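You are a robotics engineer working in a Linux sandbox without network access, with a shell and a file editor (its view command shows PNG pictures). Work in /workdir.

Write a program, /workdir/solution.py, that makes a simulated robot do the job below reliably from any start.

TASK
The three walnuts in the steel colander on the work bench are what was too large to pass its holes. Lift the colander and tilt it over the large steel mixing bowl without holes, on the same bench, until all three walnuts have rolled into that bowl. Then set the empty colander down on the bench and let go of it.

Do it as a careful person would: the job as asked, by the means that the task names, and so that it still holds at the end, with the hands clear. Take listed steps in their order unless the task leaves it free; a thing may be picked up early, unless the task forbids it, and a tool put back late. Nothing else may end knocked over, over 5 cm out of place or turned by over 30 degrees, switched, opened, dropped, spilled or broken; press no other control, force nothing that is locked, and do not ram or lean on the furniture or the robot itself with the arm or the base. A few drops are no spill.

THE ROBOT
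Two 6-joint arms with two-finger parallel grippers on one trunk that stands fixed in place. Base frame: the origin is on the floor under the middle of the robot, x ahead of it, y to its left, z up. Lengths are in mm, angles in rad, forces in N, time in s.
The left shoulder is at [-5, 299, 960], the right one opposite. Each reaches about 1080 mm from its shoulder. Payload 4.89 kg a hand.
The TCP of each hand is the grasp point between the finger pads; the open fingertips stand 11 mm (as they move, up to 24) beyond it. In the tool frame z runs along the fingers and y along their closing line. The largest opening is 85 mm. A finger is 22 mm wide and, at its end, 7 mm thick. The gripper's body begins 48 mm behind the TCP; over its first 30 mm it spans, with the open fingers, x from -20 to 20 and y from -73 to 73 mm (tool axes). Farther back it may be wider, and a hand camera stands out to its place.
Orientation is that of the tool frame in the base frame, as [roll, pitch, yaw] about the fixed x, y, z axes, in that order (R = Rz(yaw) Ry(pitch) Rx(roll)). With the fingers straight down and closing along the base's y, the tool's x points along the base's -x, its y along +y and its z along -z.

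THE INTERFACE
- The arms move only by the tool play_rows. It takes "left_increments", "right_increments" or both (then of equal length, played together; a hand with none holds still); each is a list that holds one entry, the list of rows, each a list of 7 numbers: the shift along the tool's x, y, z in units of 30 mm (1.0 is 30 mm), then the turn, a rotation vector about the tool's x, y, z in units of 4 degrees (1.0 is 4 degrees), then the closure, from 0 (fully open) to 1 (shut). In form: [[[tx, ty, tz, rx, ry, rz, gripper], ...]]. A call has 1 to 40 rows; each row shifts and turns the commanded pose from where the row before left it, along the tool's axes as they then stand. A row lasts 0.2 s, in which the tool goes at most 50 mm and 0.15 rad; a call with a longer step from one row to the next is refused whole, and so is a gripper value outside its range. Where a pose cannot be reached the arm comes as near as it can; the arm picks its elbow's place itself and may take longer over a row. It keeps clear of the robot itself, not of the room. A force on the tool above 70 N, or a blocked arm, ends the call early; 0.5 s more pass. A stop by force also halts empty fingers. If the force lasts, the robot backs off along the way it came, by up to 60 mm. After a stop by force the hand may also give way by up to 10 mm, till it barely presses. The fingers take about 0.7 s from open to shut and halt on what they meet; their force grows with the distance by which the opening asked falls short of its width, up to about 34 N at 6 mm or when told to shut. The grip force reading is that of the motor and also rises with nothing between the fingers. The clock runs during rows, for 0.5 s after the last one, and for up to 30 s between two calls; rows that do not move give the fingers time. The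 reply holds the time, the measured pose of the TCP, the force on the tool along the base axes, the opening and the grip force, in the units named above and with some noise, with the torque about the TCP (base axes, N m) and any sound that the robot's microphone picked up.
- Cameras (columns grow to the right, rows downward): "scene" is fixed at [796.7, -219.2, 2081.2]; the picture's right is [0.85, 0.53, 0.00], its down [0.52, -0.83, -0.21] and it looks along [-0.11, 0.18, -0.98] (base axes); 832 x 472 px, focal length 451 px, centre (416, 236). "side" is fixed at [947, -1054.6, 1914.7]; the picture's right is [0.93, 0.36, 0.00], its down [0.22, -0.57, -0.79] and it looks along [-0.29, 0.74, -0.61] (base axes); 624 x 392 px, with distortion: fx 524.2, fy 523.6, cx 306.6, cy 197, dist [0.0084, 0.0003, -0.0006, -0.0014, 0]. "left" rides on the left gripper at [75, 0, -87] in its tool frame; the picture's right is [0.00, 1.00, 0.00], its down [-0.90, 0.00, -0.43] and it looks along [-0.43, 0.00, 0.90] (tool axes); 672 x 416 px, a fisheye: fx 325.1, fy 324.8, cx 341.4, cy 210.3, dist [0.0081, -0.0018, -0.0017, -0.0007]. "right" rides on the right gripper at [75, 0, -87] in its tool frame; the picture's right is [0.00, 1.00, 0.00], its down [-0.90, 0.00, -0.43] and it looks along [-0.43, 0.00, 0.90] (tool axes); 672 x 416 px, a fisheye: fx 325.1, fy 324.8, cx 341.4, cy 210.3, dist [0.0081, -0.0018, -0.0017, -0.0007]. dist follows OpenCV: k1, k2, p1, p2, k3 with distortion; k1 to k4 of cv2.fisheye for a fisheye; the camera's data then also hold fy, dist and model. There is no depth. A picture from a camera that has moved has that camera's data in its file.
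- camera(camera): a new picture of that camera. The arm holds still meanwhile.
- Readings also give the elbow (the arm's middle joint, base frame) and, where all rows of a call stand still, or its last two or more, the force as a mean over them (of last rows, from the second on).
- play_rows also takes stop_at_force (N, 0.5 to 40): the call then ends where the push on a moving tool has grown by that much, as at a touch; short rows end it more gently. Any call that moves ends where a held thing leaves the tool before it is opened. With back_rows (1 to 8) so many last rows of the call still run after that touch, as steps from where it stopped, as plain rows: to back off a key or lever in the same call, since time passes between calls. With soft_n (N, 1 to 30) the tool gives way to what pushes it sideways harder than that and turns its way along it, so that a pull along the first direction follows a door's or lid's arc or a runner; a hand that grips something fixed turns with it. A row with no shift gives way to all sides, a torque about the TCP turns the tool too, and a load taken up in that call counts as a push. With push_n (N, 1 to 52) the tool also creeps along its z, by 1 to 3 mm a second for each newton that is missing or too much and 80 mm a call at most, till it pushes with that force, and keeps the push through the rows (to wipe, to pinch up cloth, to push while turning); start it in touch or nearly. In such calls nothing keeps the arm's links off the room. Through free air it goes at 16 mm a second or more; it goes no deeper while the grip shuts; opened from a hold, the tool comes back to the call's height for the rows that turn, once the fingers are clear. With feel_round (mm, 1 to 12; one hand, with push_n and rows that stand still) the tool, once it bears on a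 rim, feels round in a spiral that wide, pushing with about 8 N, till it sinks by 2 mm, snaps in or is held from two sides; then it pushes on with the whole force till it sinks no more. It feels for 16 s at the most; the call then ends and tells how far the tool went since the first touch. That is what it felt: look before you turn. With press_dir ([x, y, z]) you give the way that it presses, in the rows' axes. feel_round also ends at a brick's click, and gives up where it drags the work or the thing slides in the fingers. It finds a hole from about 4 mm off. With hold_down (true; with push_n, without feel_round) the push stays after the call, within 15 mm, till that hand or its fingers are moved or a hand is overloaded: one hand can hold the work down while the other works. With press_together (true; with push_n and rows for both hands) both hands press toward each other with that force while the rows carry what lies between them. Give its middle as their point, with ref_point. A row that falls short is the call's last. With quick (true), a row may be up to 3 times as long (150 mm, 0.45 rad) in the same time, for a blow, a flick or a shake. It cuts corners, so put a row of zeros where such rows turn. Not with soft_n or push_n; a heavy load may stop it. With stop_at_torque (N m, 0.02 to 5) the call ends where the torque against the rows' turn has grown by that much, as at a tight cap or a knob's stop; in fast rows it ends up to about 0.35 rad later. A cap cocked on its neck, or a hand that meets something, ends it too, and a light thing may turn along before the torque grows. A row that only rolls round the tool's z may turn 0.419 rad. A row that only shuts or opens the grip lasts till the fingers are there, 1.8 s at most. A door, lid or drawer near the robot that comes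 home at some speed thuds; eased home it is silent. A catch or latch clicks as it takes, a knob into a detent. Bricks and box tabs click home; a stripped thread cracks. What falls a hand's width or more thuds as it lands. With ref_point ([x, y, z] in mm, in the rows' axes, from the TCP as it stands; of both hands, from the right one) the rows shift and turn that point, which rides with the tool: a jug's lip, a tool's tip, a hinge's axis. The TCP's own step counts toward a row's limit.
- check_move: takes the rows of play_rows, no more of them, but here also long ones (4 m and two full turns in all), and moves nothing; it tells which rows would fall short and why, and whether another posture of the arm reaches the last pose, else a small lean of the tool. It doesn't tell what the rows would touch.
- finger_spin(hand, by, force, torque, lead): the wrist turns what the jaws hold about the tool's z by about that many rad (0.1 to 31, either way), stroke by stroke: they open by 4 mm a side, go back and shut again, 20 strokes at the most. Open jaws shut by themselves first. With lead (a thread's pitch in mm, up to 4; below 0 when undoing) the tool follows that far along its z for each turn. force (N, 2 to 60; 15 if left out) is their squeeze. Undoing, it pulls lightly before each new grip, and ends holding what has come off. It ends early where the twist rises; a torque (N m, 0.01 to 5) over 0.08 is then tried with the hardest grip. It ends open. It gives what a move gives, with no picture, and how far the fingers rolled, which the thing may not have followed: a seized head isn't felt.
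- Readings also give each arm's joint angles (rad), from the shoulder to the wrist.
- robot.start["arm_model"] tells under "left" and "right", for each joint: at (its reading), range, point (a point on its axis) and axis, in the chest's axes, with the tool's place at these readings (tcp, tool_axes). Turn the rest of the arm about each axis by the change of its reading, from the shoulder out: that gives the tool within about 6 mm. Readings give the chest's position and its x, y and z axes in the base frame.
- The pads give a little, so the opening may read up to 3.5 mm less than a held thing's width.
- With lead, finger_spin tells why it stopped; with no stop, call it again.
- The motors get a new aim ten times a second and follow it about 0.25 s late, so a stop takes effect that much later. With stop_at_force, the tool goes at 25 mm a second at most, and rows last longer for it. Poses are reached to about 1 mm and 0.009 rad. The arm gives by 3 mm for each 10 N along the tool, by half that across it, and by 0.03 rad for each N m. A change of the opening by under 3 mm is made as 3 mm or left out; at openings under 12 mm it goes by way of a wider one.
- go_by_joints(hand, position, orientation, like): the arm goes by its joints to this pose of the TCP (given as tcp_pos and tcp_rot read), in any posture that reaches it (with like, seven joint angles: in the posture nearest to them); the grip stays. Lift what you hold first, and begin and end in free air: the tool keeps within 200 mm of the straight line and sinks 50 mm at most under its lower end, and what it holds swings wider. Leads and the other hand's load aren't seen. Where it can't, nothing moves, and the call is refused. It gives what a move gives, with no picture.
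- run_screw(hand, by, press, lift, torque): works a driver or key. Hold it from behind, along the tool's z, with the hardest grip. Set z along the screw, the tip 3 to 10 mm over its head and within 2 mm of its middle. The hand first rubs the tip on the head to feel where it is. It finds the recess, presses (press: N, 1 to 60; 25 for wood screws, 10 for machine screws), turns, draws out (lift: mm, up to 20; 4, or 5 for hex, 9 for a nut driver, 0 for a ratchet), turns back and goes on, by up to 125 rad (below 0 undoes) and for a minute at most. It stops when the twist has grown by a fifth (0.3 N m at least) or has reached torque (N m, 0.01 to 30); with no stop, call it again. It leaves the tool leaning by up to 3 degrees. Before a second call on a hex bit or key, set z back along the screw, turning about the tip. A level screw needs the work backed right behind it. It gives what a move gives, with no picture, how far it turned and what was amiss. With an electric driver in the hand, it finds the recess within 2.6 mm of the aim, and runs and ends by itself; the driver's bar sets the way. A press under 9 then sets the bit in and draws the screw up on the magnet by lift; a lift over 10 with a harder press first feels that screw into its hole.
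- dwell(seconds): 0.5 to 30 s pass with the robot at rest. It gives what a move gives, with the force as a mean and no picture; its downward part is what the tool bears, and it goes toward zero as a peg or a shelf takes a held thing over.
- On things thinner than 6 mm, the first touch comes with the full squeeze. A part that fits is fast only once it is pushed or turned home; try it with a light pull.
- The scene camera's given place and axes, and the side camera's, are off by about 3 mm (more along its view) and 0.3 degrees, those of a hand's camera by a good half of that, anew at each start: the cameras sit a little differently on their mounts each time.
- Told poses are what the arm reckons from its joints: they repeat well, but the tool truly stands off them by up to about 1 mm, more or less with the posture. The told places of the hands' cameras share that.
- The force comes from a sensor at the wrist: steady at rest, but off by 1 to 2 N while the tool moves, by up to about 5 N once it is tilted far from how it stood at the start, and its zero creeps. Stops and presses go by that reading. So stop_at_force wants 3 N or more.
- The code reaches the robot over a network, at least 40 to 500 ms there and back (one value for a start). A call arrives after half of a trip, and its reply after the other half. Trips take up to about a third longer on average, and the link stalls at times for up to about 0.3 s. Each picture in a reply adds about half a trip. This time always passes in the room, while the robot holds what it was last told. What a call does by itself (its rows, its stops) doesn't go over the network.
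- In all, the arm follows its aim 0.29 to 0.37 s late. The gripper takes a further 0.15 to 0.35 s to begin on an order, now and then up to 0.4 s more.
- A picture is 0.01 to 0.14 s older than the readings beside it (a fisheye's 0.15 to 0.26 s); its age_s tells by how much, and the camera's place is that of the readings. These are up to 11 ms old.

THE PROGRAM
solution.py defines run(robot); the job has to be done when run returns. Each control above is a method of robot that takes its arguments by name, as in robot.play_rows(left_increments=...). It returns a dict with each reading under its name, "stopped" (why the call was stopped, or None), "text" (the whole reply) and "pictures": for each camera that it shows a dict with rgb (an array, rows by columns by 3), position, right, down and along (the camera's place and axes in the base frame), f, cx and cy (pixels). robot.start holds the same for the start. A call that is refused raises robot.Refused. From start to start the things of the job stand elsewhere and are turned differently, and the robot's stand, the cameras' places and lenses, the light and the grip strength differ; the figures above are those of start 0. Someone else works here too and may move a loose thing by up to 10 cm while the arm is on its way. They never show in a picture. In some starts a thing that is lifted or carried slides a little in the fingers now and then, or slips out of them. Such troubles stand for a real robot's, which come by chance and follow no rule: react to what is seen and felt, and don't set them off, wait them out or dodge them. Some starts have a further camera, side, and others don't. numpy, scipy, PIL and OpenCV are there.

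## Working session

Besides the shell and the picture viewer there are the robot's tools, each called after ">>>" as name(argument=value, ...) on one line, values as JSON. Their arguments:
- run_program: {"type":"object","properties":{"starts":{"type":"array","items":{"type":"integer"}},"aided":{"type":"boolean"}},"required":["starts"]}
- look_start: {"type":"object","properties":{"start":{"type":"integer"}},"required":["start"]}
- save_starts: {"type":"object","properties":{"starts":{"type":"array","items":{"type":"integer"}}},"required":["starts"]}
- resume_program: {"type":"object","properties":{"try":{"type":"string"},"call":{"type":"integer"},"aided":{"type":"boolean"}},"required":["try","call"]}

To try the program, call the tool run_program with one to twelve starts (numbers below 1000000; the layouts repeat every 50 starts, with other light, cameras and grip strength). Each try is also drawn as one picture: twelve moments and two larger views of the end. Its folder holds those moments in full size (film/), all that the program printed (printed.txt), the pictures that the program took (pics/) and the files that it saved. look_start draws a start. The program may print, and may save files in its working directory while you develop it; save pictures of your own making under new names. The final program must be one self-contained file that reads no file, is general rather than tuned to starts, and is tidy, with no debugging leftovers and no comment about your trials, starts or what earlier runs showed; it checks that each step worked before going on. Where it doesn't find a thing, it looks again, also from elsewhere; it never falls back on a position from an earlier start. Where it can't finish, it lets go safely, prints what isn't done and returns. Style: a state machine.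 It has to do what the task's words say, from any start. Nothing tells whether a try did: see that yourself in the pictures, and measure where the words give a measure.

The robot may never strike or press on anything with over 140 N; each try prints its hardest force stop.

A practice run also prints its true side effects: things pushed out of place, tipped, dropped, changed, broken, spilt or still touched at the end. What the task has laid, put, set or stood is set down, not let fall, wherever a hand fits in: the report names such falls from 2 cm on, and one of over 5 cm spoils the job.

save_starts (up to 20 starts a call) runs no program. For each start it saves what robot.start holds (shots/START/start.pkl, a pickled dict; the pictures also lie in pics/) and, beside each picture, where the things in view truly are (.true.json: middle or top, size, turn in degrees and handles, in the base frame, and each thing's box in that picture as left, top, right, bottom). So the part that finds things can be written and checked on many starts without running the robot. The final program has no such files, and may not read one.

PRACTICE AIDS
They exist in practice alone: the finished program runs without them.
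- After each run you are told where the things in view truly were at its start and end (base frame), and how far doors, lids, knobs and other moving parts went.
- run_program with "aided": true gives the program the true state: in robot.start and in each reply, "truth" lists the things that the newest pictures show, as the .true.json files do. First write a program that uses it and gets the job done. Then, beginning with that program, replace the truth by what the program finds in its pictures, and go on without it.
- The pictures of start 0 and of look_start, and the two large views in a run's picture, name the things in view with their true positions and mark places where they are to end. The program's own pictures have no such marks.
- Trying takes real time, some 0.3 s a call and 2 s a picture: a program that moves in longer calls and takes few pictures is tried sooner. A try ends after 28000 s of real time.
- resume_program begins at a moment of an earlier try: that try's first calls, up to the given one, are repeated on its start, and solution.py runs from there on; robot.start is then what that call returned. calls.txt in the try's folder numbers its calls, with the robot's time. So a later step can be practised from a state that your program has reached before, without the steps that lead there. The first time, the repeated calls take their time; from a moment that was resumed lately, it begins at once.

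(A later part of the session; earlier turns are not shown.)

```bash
            part = np.array([self.tool, *poses[first:first + 40]])
            steps = np.linalg.inv(part[:-1]) @ part[1:]
            turns = np.degrees(Rotation.from_matrix(steps[:, :3, :3]).as_rotvec())
            rows = np.column_stack([steps[:, :3, 3] / 30, turns / 4, np.full(len(steps), self.closure)])
            reply = self.robot.play_rows(**{f"{self.name}_increments": [rows.tolist()]}, **options)
            self.read(reply)
            if reply["stopped"]:
                return reply["stopped"]
            if not within(self.tool, part[-1], mm=20, degrees=6):
                raise Halted(f"the {self.name} hand fell short of its goal")
        return None

    def move(self, waypoints, mm=35, degrees=6):
        stopped = self.play(waypoints, mm, degrees)
        if stopped:
            raise Halted(stopped)

    def feel(self, waypoints, newtons, mm=5):
        """Move slowly. Tells whether a touch ended the move."""
        return bool(self.play(waypoints, mm, degrees=2, stop_at_force=newtons))

    def set_closure(self, closure):
        self.closure = closure
        self.move([self.tool] * 3)


# ---------------------------------------------------------------- the job

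State = Enum("State", "SURVEY PLAN APPROACH EXAMINE GRASP LIFT CARRY AIM POUR CARRY_BACK SET_DOWN RELEASE "
                      "VERIFY RECOVER GIVE_UP DONE")


class Job:
    """The state machine: each state is the method of its name, which returns the next state."""

    def __init__(self, robot):
        self.robot = robot
        self.troubles = (Halted, robot.Refused)
        self.hand, self.helper = (Hand(robot, name) for name in SIDES)
        self.standing = None  # the colander's pose on the bench
        self.bowl = None  # the middle of the bowl's rim
        self.planned_grip = self.grip = None  # the tool's pose in the colander's frame, as meant and as last seen
        self.spout = None  # (lip, bearing) while the colander is over the bowl
        self.emptied = False
        self.in_bowl = 0

    def run(self):
        state, visits = State.SURVEY, Counter()
        while state is not State.DONE:
            visits[state] += 1
            if visits[state] > MOST_VISITS:
                state = self.cannot(f"get past {state.name}")
            try:
                state = getattr(self, state.name.lower())()
            except self.troubles as trouble:
                print(f"{state.name} was interrupted: {trouble}")
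                state = State.RECOVER

    # States

    def survey(self):
        for lookout in (None, POST, LOOKOUT):
            if lookout is not None:
                for hand in (self.hand, self.helper):
                    hand.move([watching(lookout * hand.mirror, WORKSPACE_MIDDLE + max(BENCH_HEIGHTS) * UP)])
            found = find_vessels([self.close_up(), *self.overviews()])
            if found:
                self.standing, self.bowl = found
                return State.PLAN
        return self.cannot("find the colander and the bowl upright on the bench")

    def plan(self):
        """Choose hand and grip. One that can't pour may still bring a distant colander nearer to the bowl."""
        hands = sorted((self.hand, self.helper), key=lambda hand: -hand.arm.side * (self.bowl[1] - self.standing[1, 3]))
        options = []
        for rank, hand in enumerate(hands):
            for cost, grip, posture in plan_grips(hand, self.standing, self.bowl):
                pour = plan_pour(hand.arm, posture, raised(self.standing, grip, self.bowl), grip, self.bowl)
                if pour or self.spacing() > SPACING + 30:
                    options.append((pour is None, rank, cost + (pour[0] if pour else 0), grip))
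        if not options:
            return self.cannot("reach both the colander and the bowl")
        _, rank, _, self.planned_grip = min(options, key=lambda option: option[:3])
        self.hand, self.helper = hands[rank], hands[1 - rank]
        return State.APPROACH

    def approach(self):
        self.park(self.helper)
        self.hand.move([backed_off(self.standing @ self.planned_grip)])
        return State.EXAMINE

    def examine(self):
        """From just above the colander: where both vessels stand now, and whether there is anything left to pour."""
        overviews, close_up = self.overviews(), self.close_up()
        standing = refind_colander([close_up, *overviews], close_up, self.standing)
        if standing is None:
            return State.RECOVER
        bowl = refind_bowl([close_up, *overviews], self.bowl + (standing[2, 3] - self.standing[2, 3]) * UP)
        if bowl is None:
            return State.RECOVER
        as_planned = within(standing, self.standing, mm=15, degrees=6) and np.linalg.norm(bowl - self.bowl) < 15
        self.standing, self.bowl = standing, bowl
        self.emptied = self.emptied and not count_walnuts(close_up, place(standing, COLANDER_SPOTS))
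        if self.emptied:
            return State.VERIFY
        return State.GRASP if as_planned and self.planned_grip is not None else State.PLAN

    def grasp(self):
        self.grip = self.planned_grip
        astride = self.standing @ self.grip
        self.hand.move([backed_off(astride, 0.7 * STANDOFF)], mm=15)
        if self.hand.feel([astride], newtons=6):
            return State.RELEASE
        self.hand.set_closure(SHUT)
        return State.LIFT if self.held_well(self.close_up()) else State.RELEASE

    def lift(self):
        self.bring(blend(self.held(), raised(self.standing, self.grip, self.bowl), 4), mm=14)
        return State.CARRY if self.held_well(self.close_up()) and self.locate_bowl() else State.SET_DOWN

    def carry(self):
        pour = plan_pour(self.hand.arm, self.hand.joints, self.held(), self.grip, self.bowl)
        if pour is None:
            self.choose_place(SPACING)
            return State.CARRY_BACK
        self.glide(pouring(self.bowl, *pour[1:], [READY_TILT])[0])
        self.spout = pour[1:]
        return State.AIM

    def aim(self):
        """Check the grip and that the bowl is under the lip, on arrival and again just before the walnuts roll."""
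        for tilt in (READY_TILT, BRINK_TILT):
            self.tip(tilt)
            expected = self.bowl
            if not (self.held_well(self.close_up()) and self.locate_bowl()):
                return State.CARRY_BACK
            if np.linalg.norm(self.bowl - expected) > 15:
                self.spout = None
                return State.CARRY
        return State.POUR

    def pour(self):
        for tilt in (POUR_TILT, UTMOST_TILT):
            self.tip(tilt, degrees=2)
            self.hand.read(self.robot.dwell(seconds=0.8))  # the last walnut may still be rolling
            close_up = self.close_up()
            held_well = self.held_well(close_up)
            self.emptied = not count_walnuts(close_up, place(self.held(), COLANDER_SPOTS))
            if self.emptied or not held_well:
                return State.CARRY_BACK
        return State.AIM

    def carry_back(self):
        if self.spout:
            self.tip(READY_TILT, degrees=5)
            self.spout = None
        self.choose_place(max(self.spacing(), SPACING))
        self.glide(raised(self.standing, self.grip, self.bowl))
        self.held_well(self.close_up())
        self.locate_bowl()
        return State.SET_DOWN if self.spacing() > SPACING - 15 else State.CARRY_BACK

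    def set_down(self):
        above, below = (pose(height * UP) @ self.standing for height in (HOVER, -HOVER))
        touched = (self.hand.feel(blend(self.held(), above, 4) @ self.grip, newtons=8)
                   or self.hand.feel([below @ self.grip], newtons=4, mm=2))
        over_bench = place(self.held(), COLANDER_HULL)[:, 2].min() - (self.standing[2, 3] - COLANDER_HEIGHT)
        if not self.hand.holds:
            return State.RECOVER
        if touched and over_bench < HOVER:
            return State.RELEASE
        self.choose_place(self.spacing() + 40)
        return State.CARRY_BACK

    def release(self):
        self.planned_grip = None
        self.hand.set_closure(HALF_OPEN)
        if self.hand.width < 2 * THICKEST_HOLD:
            return State.RELEASE
        self.hand.move([backed_off(self.hand.tool)], mm=15)
        return State.EXAMINE

    def verify(self):
        self.hand.move([backed_off(self.hand.tool, 0.5 * STANDOFF)])
        for view in plan_views(self.hand, self.bowl):
            self.hand.move([view])
            close_up = self.close_up()
            bowl = refind_bowl([close_up, *self.overviews()], self.bowl)
            if bowl is None or np.linalg.norm(bowl - self.bowl) > 30:
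                return State.RECOVER
            self.in_bowl = max(self.in_bowl, count_walnuts(close_up, bowl + BOWL_SPOTS))
            if self.in_bowl >= WALNUTS:
                self.park(self.hand)
                print("Done: the walnuts are in the bowl and the empty colander stands on the bench.")
                return State.DONE
        return self.cannot("see all the walnuts in the bowl")

    def recover(self):
        """Put the colander back if it is still held; otherwise get out of the way and look at everything anew."""
        self.spout = None
        if self.hand.holds:
            return State.CARRY_BACK
        self.park(self.hand)
        return State.SURVEY

    def give_up(self):
        for step in (self.carry_back, self.set_down):
            with suppress(*self.troubles):
                if self.hand.holds and step() is State.RELEASE:
                    self.release()
        with suppress(*self.troubles):
            if self.hand.holds:
                self.hand.feel([pose((self.standing[2, 3] - COLANDER_HEIGHT - self.hand.tool[2, 3]) * UP) @ self.hand.tool], 4)
                self.release()
        for hand in (self.hand, self.helper):
            with suppress(*self.troubles):
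                if self.bowl is not None and not hand.holds:
                    self.park(hand)
        print(f"Not done: the colander was {'' if self.emptied else 'not '}emptied, "
              f"and {self.in_bowl} of {WALNUTS} walnuts were seen in the bowl.")
        return State.DONE

    # Helpers

    @staticmethod
    def cannot(what):
        print(f"Cannot {what}.")
        return State.GIVE_UP

    def picture(self, camera):
        return self.robot.camera(camera=camera)["pictures"][camera]

    def close_up(self):
        return self.picture(self.hand.name)

    def overviews(self):
        return [self.picture(camera) for camera in self.robot.start["pictures"] if camera != self.hand.name]

    def locate_bowl(self):
        """Update the bowl's place, if need be with the helper's camera brought nearer. Tells whether it was seen."""
        bowl = refind_bowl(self.overviews(), self.bowl)
        if bowl is None:
            post = POST * self.helper.mirror
            nearer = self.bowl + 400 * heading(bearing(post - self.bowl)) + (post[2] - self.bowl[2]) * UP
            with suppress(Halted):
                self.helper.move([watching(nearer, self.bowl)])
            bowl = refind_bowl(self.overviews(), self.bowl)
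            self.park(self.helper)
        if bowl is not None:
            self.bowl = bowl
        return bowl is not None

    def held(self):
        """The pose of the colander in the hand."""
        return self.hand.tool @ np.linalg.inv(self.grip)

    def held_well(self, close_up):
        """Update how the colander sits in the fingers. Tells whether that is still good enough to go on."""
        tool = self.hand.tool
        seen = fit_colander(close_up, tool @ np.linalg.inv(self.planned_grip), tool, shift=(1, 2.5, 6), twist=(2, 12, 3))
        if seen is not None:
            self.grip = np.linalg.inv(seen) @ tool
        return self.hand.holds and within(self.grip, self.planned_grip, mm=15, degrees=20)

    def spacing(self):
        return np.linalg.norm(self.standing[:2, 3] - self.bowl[:2])

    def choose_place(self, spacing):
        """Shift the colander's place on the bench along the line from the bowl, to this distance from it."""
        away = heading(bearing(self.standing[:3, 3] - self.bowl))
        self.standing = pose((spacing - self.spacing()) * away) @ self.standing

    def bring(self, poses, mm=20, degrees=4):
        """Move the held colander through these poses."""
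        if self.hand.holds:
            self.hand.move(poses @ self.grip, mm, degrees)
        if not self.hand.holds:
            raise Halted("the colander left the fingers")

    def glide(self, goal):
        """Carry the colander to this pose, above the level of the bowl's rim."""
        self.bring(skim([self.held(), *blend(self.held(), goal, 8)], self.bowl))

    def tip(self, tilt, degrees=3):
        """Tilt the colander with its lip kept over the bowl."""
        now = np.degrees(np.arccos(self.held()[2, 2]))
        tilts = np.linspace(now, tilt, int(abs(tilt - now) / degrees) + 2)
        self.bring(pouring(self.bowl, *self.spout, tilts), mm=25, degrees=6)

    def park(self, hand):
        """Take an empty hand up and aside, to where its camera watches the bowl."""
        rise = [backed_off(hand.tool)] if hand.tool[2, 3] < self.bowl[2] + WRIST_CLEARANCE else []
        hand.closure = HALF_OPEN
        hand.move([*rise, watching(POST * hand.mirror, self.bowl)])


def run(robot):
    Job(robot).run()
EOF
cat > tail.py <<'EOF'


# ---- DEV HARNESS
import sys, pickle, time
_LOG=[]; _OUT=[None]
def _p(*a): print(*a,file=_OUT[0],flush=True)
def _r(x,n=0): return None if x is None else np.round(x,n).tolist()
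def _ps(T): return None if T is None else f"{_r(T[:3,3])} yaw {bearing(T[:3,0]):.0f} tilt {np.degrees(np.arccos(min(1,T[2,2]))):.0f}"
def _wrap_state(name):
    f=getattr(Job,name)
    def g(self):
        _p(f"== {name} t={self.robot.t}"); self.robot.state=name; c=time.process_time()
        try: out=f(self)
        except Exception as e: _p('   EXC',repr(e)); raise
        if name=='plan' and self.planned_grip is not None: _p('   hand',self.hand.name,'az',round(bearing(self.planned_grip[:3,3])),'cpu',round(time.process_time()-c,1))
        if name in('survey','examine'): _p('   standing',_ps(self.standing),'bowl',_r(self.bowl),'cpu',round(time.process_time()-c,1))
        if name=='carry': _p('   spout',_r(self.spout))
        return out
    setattr(Job,name,g)
for _s in State:
    if _s.name!='DONE': _wrap_state(_s.name.lower())
_ri=RimSearch.__init__
def _ri2(self,pictures,middle,half,radius,bead):
    _ri(self,pictures,middle,half,radius,bead); _p(f"   rim R{radius:.0f} {_r(self.middle)} {self.score:.2f}/{self.rival:.2f}")
RimSearch.__init__=_ri2
_hw=Job.held_well
def _hw2(self,pic):
    o=_hw(self,pic); D=np.linalg.inv(self.planned_grip)@self.grip
    _p('   held',o,_r(D[:3,3],1),_r(np.degrees(Rotation.from_matrix(D[:3,:3]).as_rotvec()),1),'w',self.hand.width); return o
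Job.held_well=_hw2
_pl=Hand.play
def _pl2(self,w,*a,**k):
    try: return _pl(self,w,*a,**k)
    finally:
        L=self.robot.last; n=self.name
        _p(f"   {n} t={L['t']} at {_r(self.tool[:3,3])} err {_r(gap(self.tool,w[-1]),1)} F {L[n+'_force']} T {L[n+'_ft_torque']} w {self.width}",L['stopped'] or '',L.get('heard') or '')
Hand.play=_pl2
class _Robot:
    def __init__(s,r):
        s.r=r; s.start=dict(r.start); s.Refused=r.Refused; s.t=0; s.state=''; s.last=r.start
        if OPT.get('noside'): s.start['pictures']={k:v for k,v in r.start['pictures'].items() if k!='side'}
    def camera(s,camera):
        o=s.r.camera(camera=camera); _LOG.append(dict(state=s.state,cam=camera,t=s.t,last={k:v for k,v in s.last.items() if k not in('pictures','text','arm_model')},truth=o.get('truth')))
        if o.get('truth') and camera=='scene': _p('   TRUTH',[(x['name'][:3],x['centre'],x.get('yaw'),x.get('tilt')) for x in o['truth'] if x['name'] in('colander','mixer bowl')])
        return o
    def play_rows(s,**k):
        s.last=s.r.play_rows(**k); s.t=s.last['t']; return s.last
    def dwell(s,**k):
        s.last=s.r.dwell(**k); s.t=s.last['t']; return s.last
    def __getattr__(s,n): return getattr(s.r,n)
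def run(robot):
    _OUT[0]=open('out.txt','w')
    try: Job(_Robot(robot)).run()
    finally: pickle.dump(_LOG,open('log.pkl','wb'))
EOF
cat > build.py <<'EOF'
"""python3 build.py [opt=val ...] [+extra.py]  -> instrumented /workdir/solution.py"""
import sys
s=open('/workdir/dev/final.py').read()
def rep(a,b):
    global s
    assert s.count(a)==1,(a,s.count(a)); s=s.replace(a,b)
rep("    return frames[order[0]] if support","    _p('   fit',round(float(support[order[0]]),2),_r(best[0],1))\n    return frames[order[0]] if support")
rep("    count = 0\n    while contrast","    _c=contrast.copy();_l=[]\n    for _ in range(5):\n        _b=_c.argmax();_l.append(round(float(_c[_b]),2));_c[np.abs(pixels-pixels[_b])[:,0]<1.4*size[_b]]=-9\n    _p('   nuts',_l)\n    count = 0\n    while contrast")
opt={a.split('=')[0]:eval(a.split('=')[1]) for a in sys.argv[1:] if '=' in a}
s+=f"\nOPT={opt!r}\n"+open('/workdir/dev/tail.py').read()
for a in sys.argv[1:]:
    if a[0]=='+': s+='\n'+open('/workdir/dev/'+a[1:]).read()
open('/workdir/solution.py','w').write(s); compile(s,'solution.py','exec')
EOF
python3 build.py && cat > t_all.py <<'EOF'
import pickle,time,json,sys,os
from final import *
np.set_printoptions(precision=2,suppress=True,linewidth=200)
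from multiprocessing import Pool
class R:
    Refused=RuntimeError
    def __init__(s,S): s.start=S
def one(i):
    cv2.setNumThreads(1)
    S=pickle.load(open(f'../shots/{i}/start.pkl','rb'));T={x['name']:x for c in('side','scene') if os.path.exists(f'../shots/{i}/pics/000_{c}.true.json') for x in json.load(open(f'../shots/{i}/pics/000_{c}.true.json'))['things']}
    b=np.array(T['mixer bowl']['centre'])-18.5*heading(T['mixer bowl']['yaw'])+75*UP;c=np.array(T['colander']['centre'])+63*UP
    t=time.process_time(); f=find_vessels([S['pictures'][k] for k in('scene','left','right')]); t1=time.process_time()-t
    if not f: return f'{i} NOT FOUND'
    J=Job(R(S)); J.standing,J.bowl=f; t=time.process_time(); st=J.plan()
    return f"{i} {(f[0][:3,3]-c).round()} yaw {bearing(f[0][:3,0]):.0f} {(f[1]-b).round()} {t1:.1f}s {st.name} {J.hand.name} {bearing(J.planned_grip[:3,3]):.0f} {time.process_time()-t:.1f}s views {len(plan_views(J.hand,J.bowl))}"
if __name__=='__main__':
    with Pool(4) as p: print('\n'.join(p.map(one,eval(sys.argv[1]))))
EOF
nproc; time python3 t_all.py 'range(40)'
```

```text
2
0 [ 1. -0.  0.] yaw 0 [-2. -2.  0.] 1.3s APPROACH left 130 0.5s views 3
1 [ 2. -1. -0.] yaw 0 [-1. -1. -0.] 1.3s APPROACH left 150 0.4s views 3
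2 [-1. -4.  0.] yaw 0 [ 2. -3.  0.] 1.4s APPROACH left 130 0.6s views 3
3 [-2. -3.  0.] yaw 0 [-2. -3.  0.] 1.4s APPROACH left 150 0.5s views 3
4 [0. 1. 0.] yaw 0 [-0.  1.  0.] 1.3s APPROACH left 110 0.6s views 3
5 [-0. -3.  0.] yaw 0 [-3. -1.  0.] 1.3s APPROACH left 110 0.6s views 3
6 [-3. -1.  0.] yaw 0 [-2. -1.  0.] 1.3s APPROACH left 150 0.4s views 3
7 [-0. -3. -0.] yaw -1 [-1.  0. -0.] 1.3s APPROACH left 110 0.6s views 3
8 [1. 1. 0.] yaw 0 [3. 0. 0.] 1.3s APPROACH left 110 0.6s views 3
9 [ 2. -1.  0.] yaw 0 [ 2. -2. -0.] 1.3s APPROACH left 130 0.5s views 3
10 [-5. -2. -0.] yaw 0 [-2. -1. -0.] 1.3s APPROACH left 110 0.6s views 3
11 [-1. -2.  0.] yaw 0 [-2. -3.  0.] 1.4s APPROACH left 150 0.5s views 3
12 [-1. -3.  0.] yaw 0 [-1. -0.  0.] 1.3s APPROACH left 130 0.7s views 3
13 [-2.  3.  0.] yaw 0 [-1.  2.  0.] 1.4s APPROACH left 130 0.5s views 3
14 [-6. -6.  0.] yaw 0 [-3. -2.  0.] 1.4s APPROACH left 110 0.7s views 3
15 [-4. -2.  0.] yaw 0 [-2.  1.  0.] 1.3s APPROACH left 130 0.7s views 3
16 [1. 4. 0.] yaw -1 [-3.  1.  0.] 1.3s APPROACH left 110 0.7s views 3
17 [-1.  1.  0.] yaw 0 [ 3. -3.  0.] 1.4s APPROACH left 150 0.5s views 3
18 [-4. -1.  0.] yaw 1 [-1. -1.  0.] 1.3s APPROACH left 110 0.6s views 3
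19 [-1. -2.  0.] yaw 1 [-2. -3.  0.] 1.4s APPROACH left 130 0.7s views 3
20 [1. 1. 0.] yaw 0 [ 0. -1.  0.] 1.4s APPROACH left -150 0.8s views 3
21 [-3. -4.  0.] yaw 0 [-4. -1.  0.] 1.4s APPROACH left 110 0.7s views 3
22 [-6. -1. -0.] yaw 0 [-4. -2.  0.] 1.3s APPROACH left 110 0.5s views 3
23 [-0. -3. -0.] yaw 0 [-0. -2. -0.] 1.4s APPROACH left 110 0.7s views 3
24 [-2. -1.  0.] yaw 0 [-0.  1.  0.] 1.4s APPROACH left 130 0.7s views 3
25 [ 1. -2.  0.] yaw 0 [-1.  0. -0.] 1.4s APPROACH left 150 0.5s views 3
26 [ 1. -1. -0.] yaw -1 [-0.  0. -0.] 1.4s APPROACH left 130 0.5s views 3
27 [-1.  1.  0.] yaw 0 [-4.  1. -0.] 1.4s APPROACH left 90 0.7s views 3
28 [ 1. -3.  0.] yaw 0 [-1.  0. -0.] 1.4s APPROACH left 130 0.6s views 3
29 [-2. -1.  0.] yaw 0 [-0.  2.  0.] 1.4s APPROACH left 110 0.6s views 3
30 [-2. -1.  0.] yaw 0 [-0. -2.  0.] 1.4s APPROACH left 110 0.7s views 3
31 [ 4. -1.  0.] yaw 0 [-1. -3.  0.] 1.4s APPROACH left 110 0.7s views 3
32 [-1. -2.  0.] yaw 0 [-5. -2.  0.] 1.4s APPROACH left 110 0.6s views 3
33 [-3. -1.  0.] yaw 0 [-1.  1.  0.] 1.4s APPROACH left 150 0.3s views 3
34 [ 3. -0.  0.] yaw 0 [0. 0. 0.] 1.4s APPROACH left 110 0.6s views 3
35 [-5. -0.  0.] yaw 0 [-0. -4. -0.] 1.4s APPROACH left 130 0.6s views 3
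36 [ 1. -1.  0.] yaw 0 [ 2. -4.  0.] 1.3s APPROACH left 130 0.5s views 3
37 [-3. -0.  0.] yaw 1 [-3.  1.  0.] 1.2s APPROACH left 150 0.3s views 3
38 [3. 0. 0.] yaw 0 [3. 1. 0.] 1.3s APPROACH left 130 0.5s views 3
39 [1. 0. 0.] yaw -1 [-1. -2.  0.] 1.3s APPROACH left 150 0.5s views 3
real	0m41.386s
user	1m13.510s
sys	0m5.249s
```

>>> run_program(starts=[9])

```text
start 9: the program ran to its end; ended at 91 s after 60 calls; force stops 0; side effects: none; picture: runs/011_start9/film.png
truly, at the start (base frame, mm): colander middle [780.0, -150.0, 972.0], turned 0.0 degrees; mixer bowl middle [756.0, 154.0, 985.0], turned -59.0 degrees; walnut middle [804.0, -136.0, 945.0], turned -90.0 degrees; walnut middle [748.0, -137.0, 944.0], turned -88.0 degrees; walnut middle [784.0, -175.0, 945.0], turned -87.0 degrees
truly, at the end (base frame, mm): colander middle [775.0, -149.0, 972.0], turned -1.0 degrees; mixer bowl middle [815.0, 127.0, 985.0], turned -59.0 degrees; walnut middle [838.0, 122.0, 931.0], turned -73.0 degrees; walnut middle [810.0, 138.0, 928.0], turned 94.0 degrees; walnut middle [827.0, 167.0, 933.0], turned 167.0 degrees
truly, parts that move: waffle iron switch slides from 0 (shut) to 12 (open) mm: 0 at the start, 0 to 0 on the way, 0 at the end; top coffee drawer slides from 0 (shut) to 430 (open) mm: 0 at the start, 0 to 0 on the way, 0 at the end; egg boiler switch slides from 0 (shut) to 12 (open) mm: 0 at the start, 0 to 0 on the way, 0 at the end; egg boiler lid turns from 0 (shut) to 105 (open) degrees: -0 at the start, -0 to -0 on the way, -0 at the end
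Done: the walnuts are in the bowl and the empty colander stands on the bench.
```

```bash
cd /workdir; cat runs/011_start9/out.txt
```

```text
== survey t=0
   rim R118 [702.0, 266.0, 975.0] 0.45/0.38
   rim R118 [822.0, 174.0, 1005.0] 0.58/0.48
   rim R118 [781.0, -152.0, 1035.0] 1.60/0.37
   rim R118 [782.0, -142.0, 1065.0] 0.56/0.50
   rim R118 [733.0, -98.0, 1095.0] 0.37/0.34
   rim R100 [748.0, 167.0, 1060.0] 1.53/0.51
   standing [781.0, -152.0, 1035.0] yaw 0 tilt 0 bowl [748.0, 167.0, 1060.0] cpu 1.8
== plan t=0
   hand left az 130 cpu 0.4
== approach t=0
   right t=7.4 at [541.0, -480.0, 1380.0] err [0.6, 0.1] F [0.3, -0.5, 1.8] T [-0.12, 0.02, 0.06] w 42.6  
   left t=10.9 at [694.0, -49.0, 1103.0] err [0.7, 0.3] F [-0.7, -0.8, -0.3] T [0.1, -0.14, 0.06] w 42.6  
== examine t=10.9
   rim R118 [779.0, -150.0, 1035.0] 1.41/0.33
   fit 0.52 [-0.0, 0.2, 0.1, -0.0, 0.1, -0.1]
   rim R100 [808.0, 138.0, 1061.0] 1.17/0.34
   standing [779.0, -149.0, 1036.0] yaw 0 tilt 0 bowl [808.0, 138.0, 1061.0] cpu 0.5
== plan t=10.9
   hand left az 130 cpu 0.4
== approach t=10.9
   right t=14.5 at [540.0, -480.0, 1380.0] err [0.3, 0.5] F [0.4, 0.8, 1.6] T [-0.24, 0.06, 0.02] w 42.6  
   left t=15.6 at [692.0, -45.0, 1104.0] err [0.5, 0.6] F [-1.3, -0.1, -0.6] T [-0.01, -0.21, 0.05] w 42.6  
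== examine t=15.6
   rim R118 [779.0, -149.0, 1036.0] 1.47/0.33
   fit 0.52 [-0.0, 0.0, -0.0, 0.0, -0.1, -0.1]
   rim R100 [808.0, 138.0, 1061.0] 1.16/0.42
   standing [779.0, -149.0, 1036.0] yaw 0 tilt 0 bowl [808.0, 138.0, 1061.0] cpu 0.4
== grasp t=15.6
   left t=18.9 at [697.0, -51.0, 1075.0] err [0.4, 0.2] F [-0.9, 0.1, 0.1] T [-0.03, -0.12, 0.06] w 42.6  
   left t=22.9 at [709.0, -66.0, 1008.0] err [0.8, 0.5] F [-0.3, 0.3, 0.4] T [-0.02, -0.03, 0.01] w 42.6  
   left t=25.0 at [709.0, -66.0, 1008.0] err [0.3, 0.3] F [-0.3, -0.5, 1.1] T [0.17, 0.0, 0.04] w 4.6  
   fit 0.34 [0.0, 0.7, 0.1, 0.5, -0.1, 0.1]
   held True [-0.0, -1.9, -0.5] [-0.9, 1.1, -0.4] w 4.6
== lift t=25.0
   left t=29.0 at [721.0, -79.0, 1162.0] err [1.0, 0.5] F [-1.0, 0.2, -3.8] T [0.35, 0.15, 0.07] w 4.6  
   fit 0.29 [0.1, 0.1, 0.4, 0.4, -0.2, 0.2]
   held True [-0.2, -0.4, -2.5] [-0.8, 1.9, -0.5] w 4.6
   rim R100 [810.0, 138.0, 1061.0] 0.89/0.34
== carry t=29.0
   left t=37.5 at [936.0, 283.0, 1260.0] err [2.4, 0.2] F [-0.2, -1.1, -3.0] T [0.38, 0.16, 0.07] w 4.6  
   spout [-90.0, -152.0]
== aim t=37.5
   left t=38.8 at [934.0, 284.0, 1260.0] err [0.4, 0.3] F [-0.1, -1.4, -2.9] T [0.42, 0.17, 0.1] w 4.6  
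   fit 0.28 [0.1, -0.1, 0.3, -0.1, -0.2, 0.3]
   held True [-0.1, 0.3, -2.0] [0.2, 1.8, -1.0] w 4.6
   rim R100 [804.0, 138.0, 1061.0] 0.74/0.36
   left t=43.1 at [891.0, 265.0, 1264.0] err [1.1, 0.2] F [0.9, -1.9, -3.7] T [0.41, 0.3, 0.22] w 4.6  
   fit 0.28 [0.1, -0.2, 0.3, -0.2, -0.2, 0.4]
   held True [-0.1, 0.6, -1.6] [0.4, 1.9, -1.2] w 4.6
   rim R100 [805.0, 138.0, 1061.0] 0.75/0.38
== pour t=43.1
   left t=50.2 at [778.0, 203.0, 1286.0] err [1.8, 0.3] F [1.9, -2.9, -3.0] T [0.13, 0.52, 0.45] w 4.2  thud
   fit 0.28 [0.3, -0.3, 0.3, -0.1, -0.2, 0.5]
   held True [-0.3, 0.8, -1.7] [0.1, 2.2, -1.5] w 4.2
   nuts [0.17, 0.15, 0.11, 0.1, 0.08]
== carry_back t=51.8
   left t=56.2 at [931.0, 284.0, 1262.0] err [1.2, 0.6] F [0.4, -1.2, -3.1] T [0.38, 0.22, 0.1] w 4.6  
   left t=62.5 at [718.0, -77.0, 1163.0] err [1.9, 0.5] F [-1.3, 0.4, -3.6] T [0.29, 0.09, 0.07] w 4.6  
   fit 0.29 [0.1, -0.1, 0.6, 0.5, -0.2, 0.0]
   held True [-0.2, 0.3, -3.3] [-1.0, 2.3, -0.1] w 4.6
   rim R100 [809.0, 138.0, 1061.0] 0.92/0.27
== set_down t=62.5
   left t=71.2 at [709.0, -65.0, 1026.0] err [0.1, 0.8] F [-0.8, 0.4, -2.9] T [0.27, 0.13, 0.03] w 4.6  
   left t=74.2 at [709.0, -65.0, 1010.0] err [14.3, 0.4] F [-0.7, -1.1, -0.5] T [0.37, -0.15, 0.07] w 4.6 stopped in row 11 (left hand): the force on the tool changed by as much as was asked; the commanded pose now lies on the row's line, as far along as the tool got 
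== release t=74.2
   left t=76.3 at [709.0, -66.0, 1010.0] err [0.8, 0.5] F [-0.1, -0.1, 1.1] T [0.03, 0.0, 0.02] w 42.9  
   left t=78.7 at [695.0, -43.0, 1107.0] err [0.8, 0.1] F [-0.6, -0.6, 1.2] T [0.14, -0.06, 0.04] w 42.9  
== examine t=78.7
   rim R118 [775.0, -147.0, 1036.0] 1.49/0.36
   fit 0.51 [-0.2, -0.1, -0.0, 0.0, 0.0, 0.1]
   rim R100 [809.0, 138.0, 1061.0] 1.15/0.40
   nuts [0.1, 0.09, 0.08, 0.07, 0.07]
   standing [774.0, -148.0, 1036.0] yaw 0 tilt 0 bowl [809.0, 138.0, 1061.0] cpu 0.4
== verify t=78.7
   left t=82.0 at [689.0, -32.0, 1154.0] err [1.2, 0.0] F [-0.5, 0.6, -0.3] T [-0.08, -0.09, 0.0] w 42.9  
   left t=85.1 at [790.0, 144.0, 1172.0] err [1.3, 0.1] F [-0.2, -0.6, 0.7] T [0.1, -0.01, 0.01] w 42.9  
   rim R100 [807.0, 142.0, 1061.0] 1.34/0.46
   nuts [0.95, 0.83, 0.73, 0.58, 0.38]
   left t=90.5 at [540.0, 479.0, 1379.0] err [1.1, 0.2] F [-1.2, 0.6, 0.1] T [-0.06, -0.15, 0.04] w 42.9  
```

View /workdir/runs/011_start9/film.png

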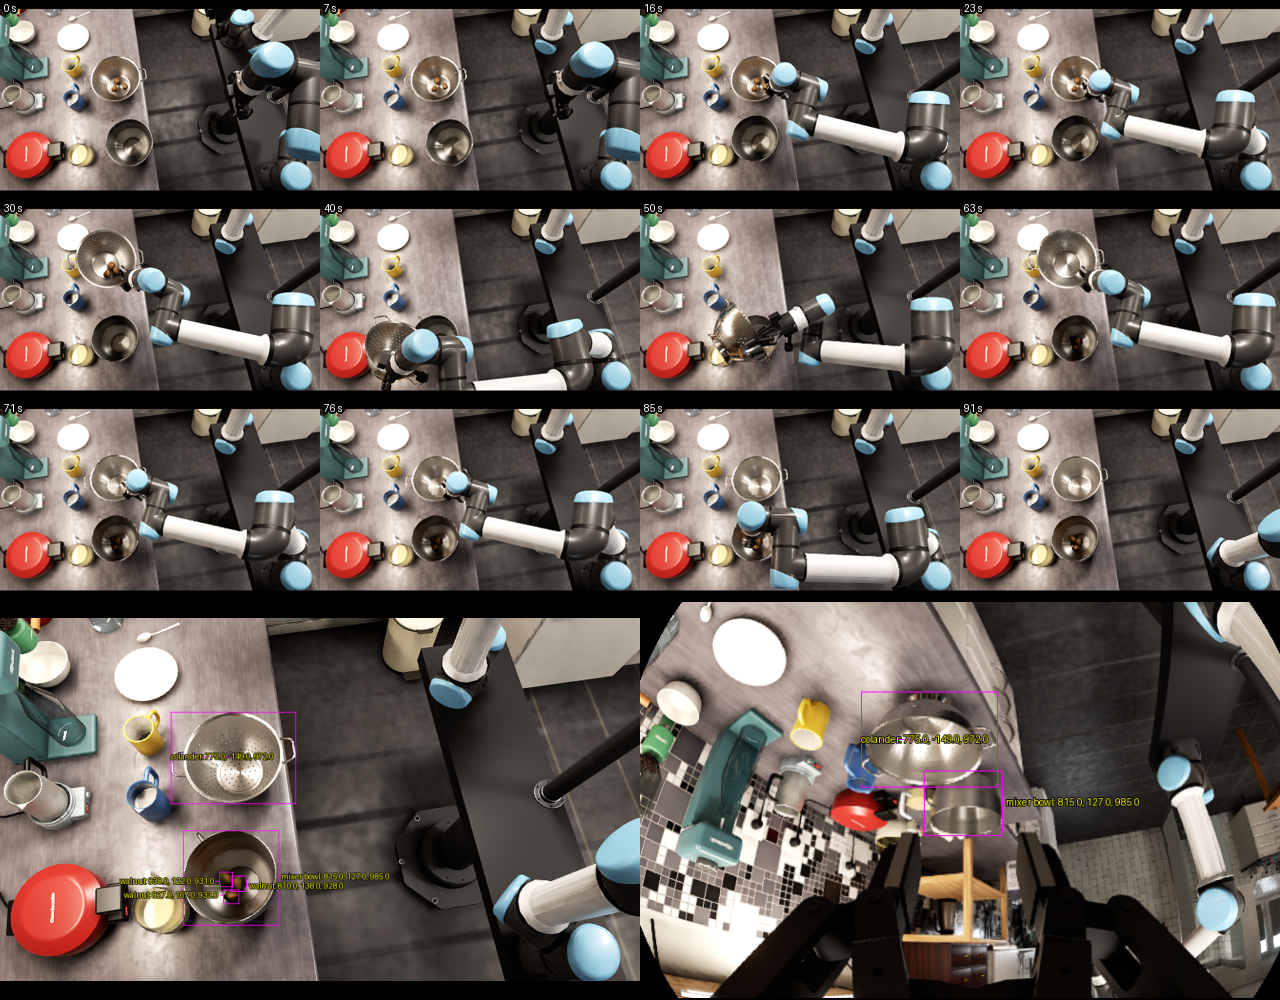

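>>> run_program(starts=[10,11,12,13,14,15,16,17,18,19,20,21])

```text
start 10: the program ran to its end; ended at 86 s after 54 calls; force stops 0; side effects: none; picture: runs/012_start10/film.png
truly, at the start (base frame, mm): colander middle [780.0, -200.0, 972.0], turned 0.0 degrees; mixer bowl middle [759.0, 196.0, 985.0], turned 4.0 degrees; walnut middle [804.0, -186.0, 945.0], turned -90.0 degrees; walnut middle [748.0, -187.0, 944.0], turned -88.0 degrees; walnut middle [784.0, -225.0, 945.0], turned -87.0 degrees
truly, at the end (base frame, mm): colander middle [776.0, -197.0, 972.0], turned -1.0 degrees; mixer bowl middle [759.0, 196.0, 985.0], turned 4.0 degrees; walnut middle [754.0, 186.0, 925.0], turned 115.0 degrees; walnut middle [731.0, 227.0, 933.0], turned 105.0 degrees; walnut middle [761.0, 215.0, 930.0], turned -129.0 degrees
truly, parts that move: waffle iron switch slides from 0 (shut) to 12 (open) mm: 0 at the start, 0 to 0 on the way, 0 at the end; top baking drawer slides from 0 (shut) to 430 (open) mm: 0 at the start, 0 to 0 on the way, 0 at the end; frother button slides from 0 (shut) to 3 (open) mm: -0 at the start, -0 to -0 on the way, -0 at the end; top coffee drawer slides from 0 (shut) to 430 (open) mm: 0 at the start, 0 to 0 on the way, 0 at the end; egg boiler switch slides from 0 (shut) to 12 (open) mm: 0 at the start, 0 to 0 on the way, 0 at the end; egg boiler lid turns from 0 (shut) to 105 (open) degrees: -0 at the start, -0 to -0 on the way, -0 at the end
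Done: the walnuts are in the bowl and the empty colander stands on the bench.

start 11: the program ran to its end; ended at 84 s after 54 calls; force stops 0; side effects: none; picture: runs/012_start11/film.png
truly, at the start (base frame, mm): colander middle [730.0, -150.0, 972.0], turned 0.0 degrees; mixer bowl middle [735.0, 145.0, 985.0], turned 81.0 degrees; walnut middle [754.0, -136.0, 945.0], turned -90.0 degrees; walnut middle [698.0, -137.0, 944.0], turned -88.0 degrees; walnut middle [734.0, -175.0, 945.0], turned -87.0 degrees
truly, at the end (base frame, mm): colander middle [729.0, -153.0, 972.0], turned -1.0 degrees; mixer bowl middle [735.0, 145.0, 985.0], turned 81.0 degrees; walnut middle [760.0, 141.0, 931.0], turned 37.0 degrees; walnut middle [754.0, 106.0, 930.0], turned 26.0 degrees; walnut middle [723.0, 146.0, 930.0], turned 7.0 degrees
truly, parts that move: waffle iron switch slides from 0 (shut) to 12 (open) mm: 0 at the start, 0 to 0 on the way, 0 at the end; waffle iron lid turns from 0 (shut) to 100 (open) degrees: -0 at the start, -0 to -0 on the way, -0 at the end; egg boiler switch slides from 0 (shut) to 12 (open) mm: 0 at the start, 0 to 0 on the way, 0 at the end; egg boiler lid turns from 0 (shut) to 105 (open) degrees: -0 at the start, -0 to -0 on the way, -0 at the end
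Done: the walnuts are in the bowl and the empty colander stands on the bench.

start 12: the program ran to its end; ended at 98 s after 54 calls; force stops 0; side effects: none; picture: runs/012_start12/film.png
truly, at the start (base frame, mm): colander middle [680.0, -250.0, 972.0], turned 0.0 degrees; mixer bowl middle [631.0, 112.0, 985.0], turned 96.0 degrees; walnut middle [704.0, -236.0, 945.0], turned -90.0 degrees; walnut middle [648.0, -237.0, 944.0], turned -88.0 degrees; walnut middle [684.0, -275.0, 945.0], turned -87.0 degrees
truly, at the end (base frame, mm): colander middle [679.0, -251.0, 972.0], turned -1.0 degrees; mixer bowl middle [631.0, 112.0, 985.0], turned 96.0 degrees; walnut middle [643.0, 121.0, 929.0], turned -108.0 degrees; walnut middle [657.0, 85.0, 928.0], turned -119.0 degrees; walnut middle [602.0, 98.0, 930.0], turned 109.0 degrees
truly, parts that move: waffle iron switch slides from 0 (shut) to 12 (open) mm: 0 at the start, 0 to 0 on the way, 0 at the end; egg boiler lid turns from 0 (shut) to 105 (open) degrees: -0 at the start, -0 to -0 on the way, -0 at the end; waffle iron lid turns from 0 (shut) to 100 (open) degrees: -0 at the start, -0 to -0 on the way, -0 at the end; egg boiler switch slides from 0 (shut) to 12 (open) mm: 0 at the start, 0 to 0 on the way, 0 at the end
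Done: the walnuts are in the bowl and the empty colander stands on the bench.

start 13: the program ran to its end; ended at 77 s after 54 calls; force stops 0; side effects: none; picture: runs/012_start13/film.png
truly, at the start (base frame, mm): colander middle [730.0, -250.0, 972.0], turned 0.0 degrees; mixer bowl middle [706.0, 63.0, 985.0], turned 177.0 degrees; walnut middle [754.0, -236.0, 945.0], turned -90.0 degrees; walnut middle [698.0, -237.0, 944.0], turned -88.0 degrees; walnut middle [734.0, -275.0, 945.0], turned -87.0 degrees
truly, at the end (base frame, mm): colander middle [728.0, -251.0, 972.0], turned -1.0 degrees; mixer bowl middle [706.0, 63.0, 985.0], turned 177.0 degrees; walnut middle [720.0, 92.0, 927.0], turned 140.0 degrees; walnut middle [746.0, 72.0, 928.0], turned -161.0 degrees; walnut middle [702.0, 71.0, 933.0], turned 20.0 degrees
truly, parts that move: waffle iron switch slides from 0 (shut) to 12 (open) mm: 0 at the start, 0 to 0 on the way, 0 at the end; egg boiler switch slides from 0 (shut) to 12 (open) mm: 0 at the start, 0 to 0 on the way, 0 at the end; egg boiler lid turns from 0 (shut) to 105 (open) degrees: -0 at the start, -0 to -0 on the way, -0 at the end
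Done: the walnuts are in the bowl and the empty colander stands on the bench.

start 14: the program ran to its end; ended at 82 s after 54 calls; force stops 0; side effects: none; picture: runs/012_start14/film.png
truly, at the start (base frame, mm): colander middle [730.0, -150.0, 972.0], turned 0.0 degrees; mixer bowl middle [701.0, 227.0, 985.0], turned -4.0 degrees; walnut middle [754.0, -136.0, 945.0], turned -90.0 degrees; walnut middle [698.0, -137.0, 944.0], turned -88.0 degrees; walnut middle [734.0, -175.0, 945.0], turned -87.0 degrees
truly, at the end (base frame, mm): colander middle [730.0, -151.0, 972.0], turned 0.0 degrees; mixer bowl middle [701.0, 227.0, 985.0], turned -4.0 degrees; walnut middle [706.0, 211.0, 926.0], turned -13.0 degrees; walnut middle [672.0, 210.0, 929.0], turned -110.0 degrees; walnut middle [707.0, 247.0, 930.0], turned 48.0 degrees
truly, parts that move: waffle iron switch slides from 0 (shut) to 12 (open) mm: 0 at the start, 0 to 0 on the way, 0 at the end; top baking drawer slides from 0 (shut) to 430 (open) mm: 0 at the start, 0 to 0 on the way, 0 at the end; frother button slides from 0 (shut) to 3 (open) mm: -0 at the start, -0 to -0 on the way, -0 at the end; egg boiler switch slides from 0 (shut) to 12 (open) mm: 0 at the start, 0 to 0 on the way, 0 at the end; egg boiler lid turns from 0 (shut) to 105 (open) degrees: -0 at the start, -0 to -0 on the way, -0 at the end
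Done: the walnuts are in the bowl and the empty colander stands on the bench.

start 15: the program ran to its end; ended at 74 s after 54 calls; force stops 0; side effects: none; picture: runs/012_start15/film.png
truly, at the start (base frame, mm): colander middle [730.0, -250.0, 972.0], turned 0.0 degrees; mixer bowl middle [739.0, 79.0, 985.0], turned -86.0 degrees; walnut middle [754.0, -236.0, 945.0], turned -90.0 degrees; walnut middle [698.0, -237.0, 944.0], turned -88.0 degrees; walnut middle [734.0, -275.0, 945.0], turned -87.0 degrees
truly, at the end (base frame, mm): colander middle [725.0, -248.0, 972.0], turned 0.0 degrees; mixer bowl middle [739.0, 79.0, 985.0], turned -86.0 degrees; walnut middle [754.0, 73.0, 934.0], turned 76.0 degrees; walnut middle [766.0, 105.0, 930.0], turned 8.0 degrees; walnut middle [735.0, 118.0, 931.0], turned -149.0 degrees
truly, parts that move: waffle iron switch slides from 0 (shut) to 12 (open) mm: 0 at the start, 0 to 0 on the way, 0 at the end; egg boiler lid turns from 0 (shut) to 105 (open) degrees: -0 at the start, -0 to -0 on the way, -0 at the end; egg boiler switch slides from 0 (shut) to 12 (open) mm: 0 at the start, 0 to 0 on the way, 0 at the end
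Done: the walnuts are in the bowl and the empty colander stands on the bench.

start 16: the program ran to its end; ended at 80 s after 54 calls; force stops 0; side effects: none; picture: runs/012_start16/film.png
truly, at the start (base frame, mm): colander middle [680.0, -250.0, 972.0], turned 0.0 degrees; mixer bowl middle [676.0, 137.0, 985.0], turned 91.0 degrees; walnut middle [704.0, -236.0, 945.0], turned -90.0 degrees; walnut middle [648.0, -237.0, 944.0], turned -88.0 degrees; walnut middle [684.0, -275.0, 945.0], turned -87.0 degrees
truly, at the end (base frame, mm): colander middle [679.0, -250.0, 972.0], turned -1.0 degrees; mixer bowl middle [676.0, 137.0, 985.0], turned 91.0 degrees; walnut middle [691.0, 100.0, 929.0], turned -54.0 degrees; walnut middle [677.0, 146.0, 929.0], turned -143.0 degrees; walnut middle [652.0, 120.0, 929.0], turned 92.0 degrees
truly, parts that move: waffle iron switch slides from 0 (shut) to 12 (open) mm: 0 at the start, 0 to 0 on the way, 0 at the end; top baking drawer slides from 0 (shut) to 430 (open) mm: 0 at the start, 0 to 0 on the way, 0 at the end; frother button slides from 0 (shut) to 3 (open) mm: -0 at the start, -0 to -0 on the way, -0 at the end; egg boiler lid turns from 0 (shut) to 105 (open) degrees: -0 at the start, -0 to -0 on the way, -0 at the end; egg boiler switch slides from 0 (shut) to 12 (open) mm: 0 at the start, 0 to 0 on the way, 0 at the end
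Done: the walnuts are in the bowl and the empty colander stands on the bench.

start 17: the program ran to its end; ended at 83 s after 54 calls; force stops 0; side effects: none; picture: runs/012_start17/film.png
truly, at the start (base frame, mm): colander middle [730.0, -150.0, 972.0], turned 0.0 degrees; mixer bowl middle [715.0, 97.0, 985.0], turned 174.0 degrees; walnut middle [754.0, -136.0, 945.0], turned -90.0 degrees; walnut middle [698.0, -137.0, 944.0], turned -88.0 degrees; walnut middle [734.0, -175.0, 945.0], turned -87.0 degrees
truly, at the end (base frame, mm): colander middle [730.0, -182.0, 972.0], turned -1.0 degrees; mixer bowl middle [715.0, 97.0, 985.0], turned 174.0 degrees; walnut middle [708.0, 112.0, 931.0], turned -135.0 degrees; walnut middle [690.0, 92.0, 947.0], turned 1.0 degrees; walnut middle [711.0, 77.0, 930.0], turned -101.0 degrees
truly, parts that move: waffle iron switch slides from 0 (shut) to 12 (open) mm: 0 at the start, 0 to 0 on the way, 0 at the end; egg boiler switch slides from 0 (shut) to 12 (open) mm: 0 at the start, 0 to 0 on the way, 0 at the end; waffle iron lid turns from 0 (shut) to 100 (open) degrees: -0 at the start, -0 to -0 on the way, -0 at the end; egg boiler lid turns from 0 (shut) to 105 (open) degrees: -0 at the start, -0 to -0 on the way, -0 at the end
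Done: the walnuts are in the bowl and the empty colander stands on the bench.

start 18: the program ran to its end; ended at 98 s after 64 calls; force stops 0; side effects: none; picture: runs/012_start18/film.png
truly, at the start (base frame, mm): colander middle [730.0, -150.0, 972.0], turned 0.0 degrees; mixer bowl middle [702.0, 289.0, 985.0], turned -170.0 degrees; walnut middle [754.0, -136.0, 945.0], turned -90.0 degrees; walnut middle [698.0, -137.0, 944.0], turned -88.0 degrees; walnut middle [734.0, -175.0, 945.0], turned -87.0 degrees
truly, at the end (base frame, mm): colander middle [729.0, -151.0, 972.0], turned 1.0 degrees; mixer bowl middle [702.0, 289.0, 985.0], turned -170.0 degrees; walnut middle [738.0, 298.0, 935.0], turned -146.0 degrees; walnut middle [727.0, 266.0, 934.0], turned 59.0 degrees; walnut middle [714.0, 313.0, 931.0], turned 63.0 degrees
truly, parts that move: top baking drawer slides from 0 (shut) to 430 (open) mm: 0 at the start, 0 to 0 on the way, 0 at the end; frother button slides from 0 (shut) to 3 (open) mm: -0 at the start, -0 to -0 on the way, -0 at the end; egg boiler lid turns from 0 (shut) to 105 (open) degrees: -0 at the start, -0 to -0 on the way, -0 at the end; waffle iron switch slides from 0 (shut) to 12 (open) mm: 0 at the start, 0 to 0 on the way, 0 at the end; egg boiler switch slides from 0 (shut) to 12 (open) mm: 0 at the start, 0 to 0 on the way, 0 at the end
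Done: the walnuts are in the bowl and the empty colander stands on the bench.

start 19: the program ran to its end; ended at 76 s after 54 calls; force stops 0; side effects: none; picture: runs/012_start19/film.png
truly, at the start (base frame, mm): colander middle [730.0, -250.0, 972.0], turned 0.0 degrees; mixer bowl middle [706.0, 63.0, 985.0], turned -87.0 degrees; walnut middle [754.0, -236.0, 945.0], turned -90.0 degrees; walnut middle [698.0, -237.0, 944.0], turned -88.0 degrees; walnut middle [734.0, -275.0, 945.0], turned -87.0 degrees
truly, at the end (base frame, mm): colander middle [729.0, -251.0, 972.0], turned -1.0 degrees; mixer bowl middle [706.0, 63.0, 985.0], turned -87.0 degrees; walnut middle [691.0, 75.0, 930.0], turned -57.0 degrees; walnut middle [723.0, 65.0, 930.0], turned 14.0 degrees; walnut middle [727.0, 97.0, 931.0], turned 20.0 degrees
truly, parts that move: waffle iron switch slides from 0 (shut) to 12 (open) mm: 0 at the start, 0 to 0 on the way, 0 at the end; egg boiler switch slides from 0 (shut) to 12 (open) mm: 0 at the start, 0 to 0 on the way, 0 at the end; egg boiler lid turns from 0 (shut) to 105 (open) degrees: -0 at the start, -0 to -0 on the way, -0 at the end
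Done: the walnuts are in the bowl and the empty colander stands on the bench.

start 20: the program ran to its end; ended at 71 s after 54 calls; force stops 0; side effects: none; picture: runs/012_start20/film.png
truly, at the start (base frame, mm): colander middle [680.0, -150.0, 972.0], turned 0.0 degrees; mixer bowl middle [658.0, 204.0, 985.0], turned 16.0 degrees; walnut middle [704.0, -136.0, 945.0], turned -90.0 degrees; walnut middle [648.0, -137.0, 944.0], turned -88.0 degrees; walnut middle [684.0, -175.0, 945.0], turned -87.0 degrees
truly, at the end (base frame, mm): colander middle [676.0, -149.0, 972.0], turned 0.0 degrees; mixer bowl middle [658.0, 204.0, 985.0], turned 16.0 degrees; walnut middle [612.0, 195.0, 927.0], turned 152.0 degrees; walnut middle [641.0, 217.0, 928.0], turned 13.0 degrees; walnut middle [659.0, 178.0, 929.0], turned 9.0 degrees
truly, parts that move: top coffee drawer slides from 0 (shut) to 430 (open) mm: 0 at the start, 0 to 0 on the way, 0 at the end; waffle iron switch slides from 0 (shut) to 12 (open) mm: 0 at the start, 0 to 0 on the way, 0 at the end
Done: the walnuts are in the bowl and the empty colander stands on the bench.

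start 21: the program ran to its end; ended at 83 s after 54 calls; force stops 0; side effects: none; picture: runs/012_start21/film.png
truly, at the start (base frame, mm): colander middle [730.0, -250.0, 972.0], turned 0.0 degrees; mixer bowl middle [705.0, 136.0, 985.0], turned 7.0 degrees; walnut middle [754.0, -236.0, 945.0], turned -90.0 degrees; walnut middle [698.0, -237.0, 944.0], turned -88.0 degrees; walnut middle [734.0, -275.0, 945.0], turned -87.0 degrees
truly, at the end (base frame, mm): colander middle [727.0, -251.0, 972.0], turned 0.0 degrees; mixer bowl middle [705.0, 136.0, 985.0], turned 7.0 degrees; walnut middle [689.0, 133.0, 925.0], turned 101.0 degrees; walnut middle [660.0, 120.0, 931.0], turned 151.0 degrees; walnut middle [696.0, 163.0, 930.0], turned 151.0 degrees
truly, parts that move: waffle iron switch slides from 0 (shut) to 12 (open) mm: 0 at the start, 0 to 0 on the way, 0 at the end; top baking drawer slides from 0 (shut) to 430 (open) mm: 0 at the start, 0 to 0 on the way, 0 at the end; egg boiler switch slides from 0 (shut) to 12 (open) mm: 0 at the start, 0 to 0 on the way, 0 at the end; egg boiler lid turns from 0 (shut) to 105 (open) degrees: -0 at the start, -0 to -0 on the way, -0 at the end
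Done: the walnuts are in the bowl and the empty colander stands on the bench.
```

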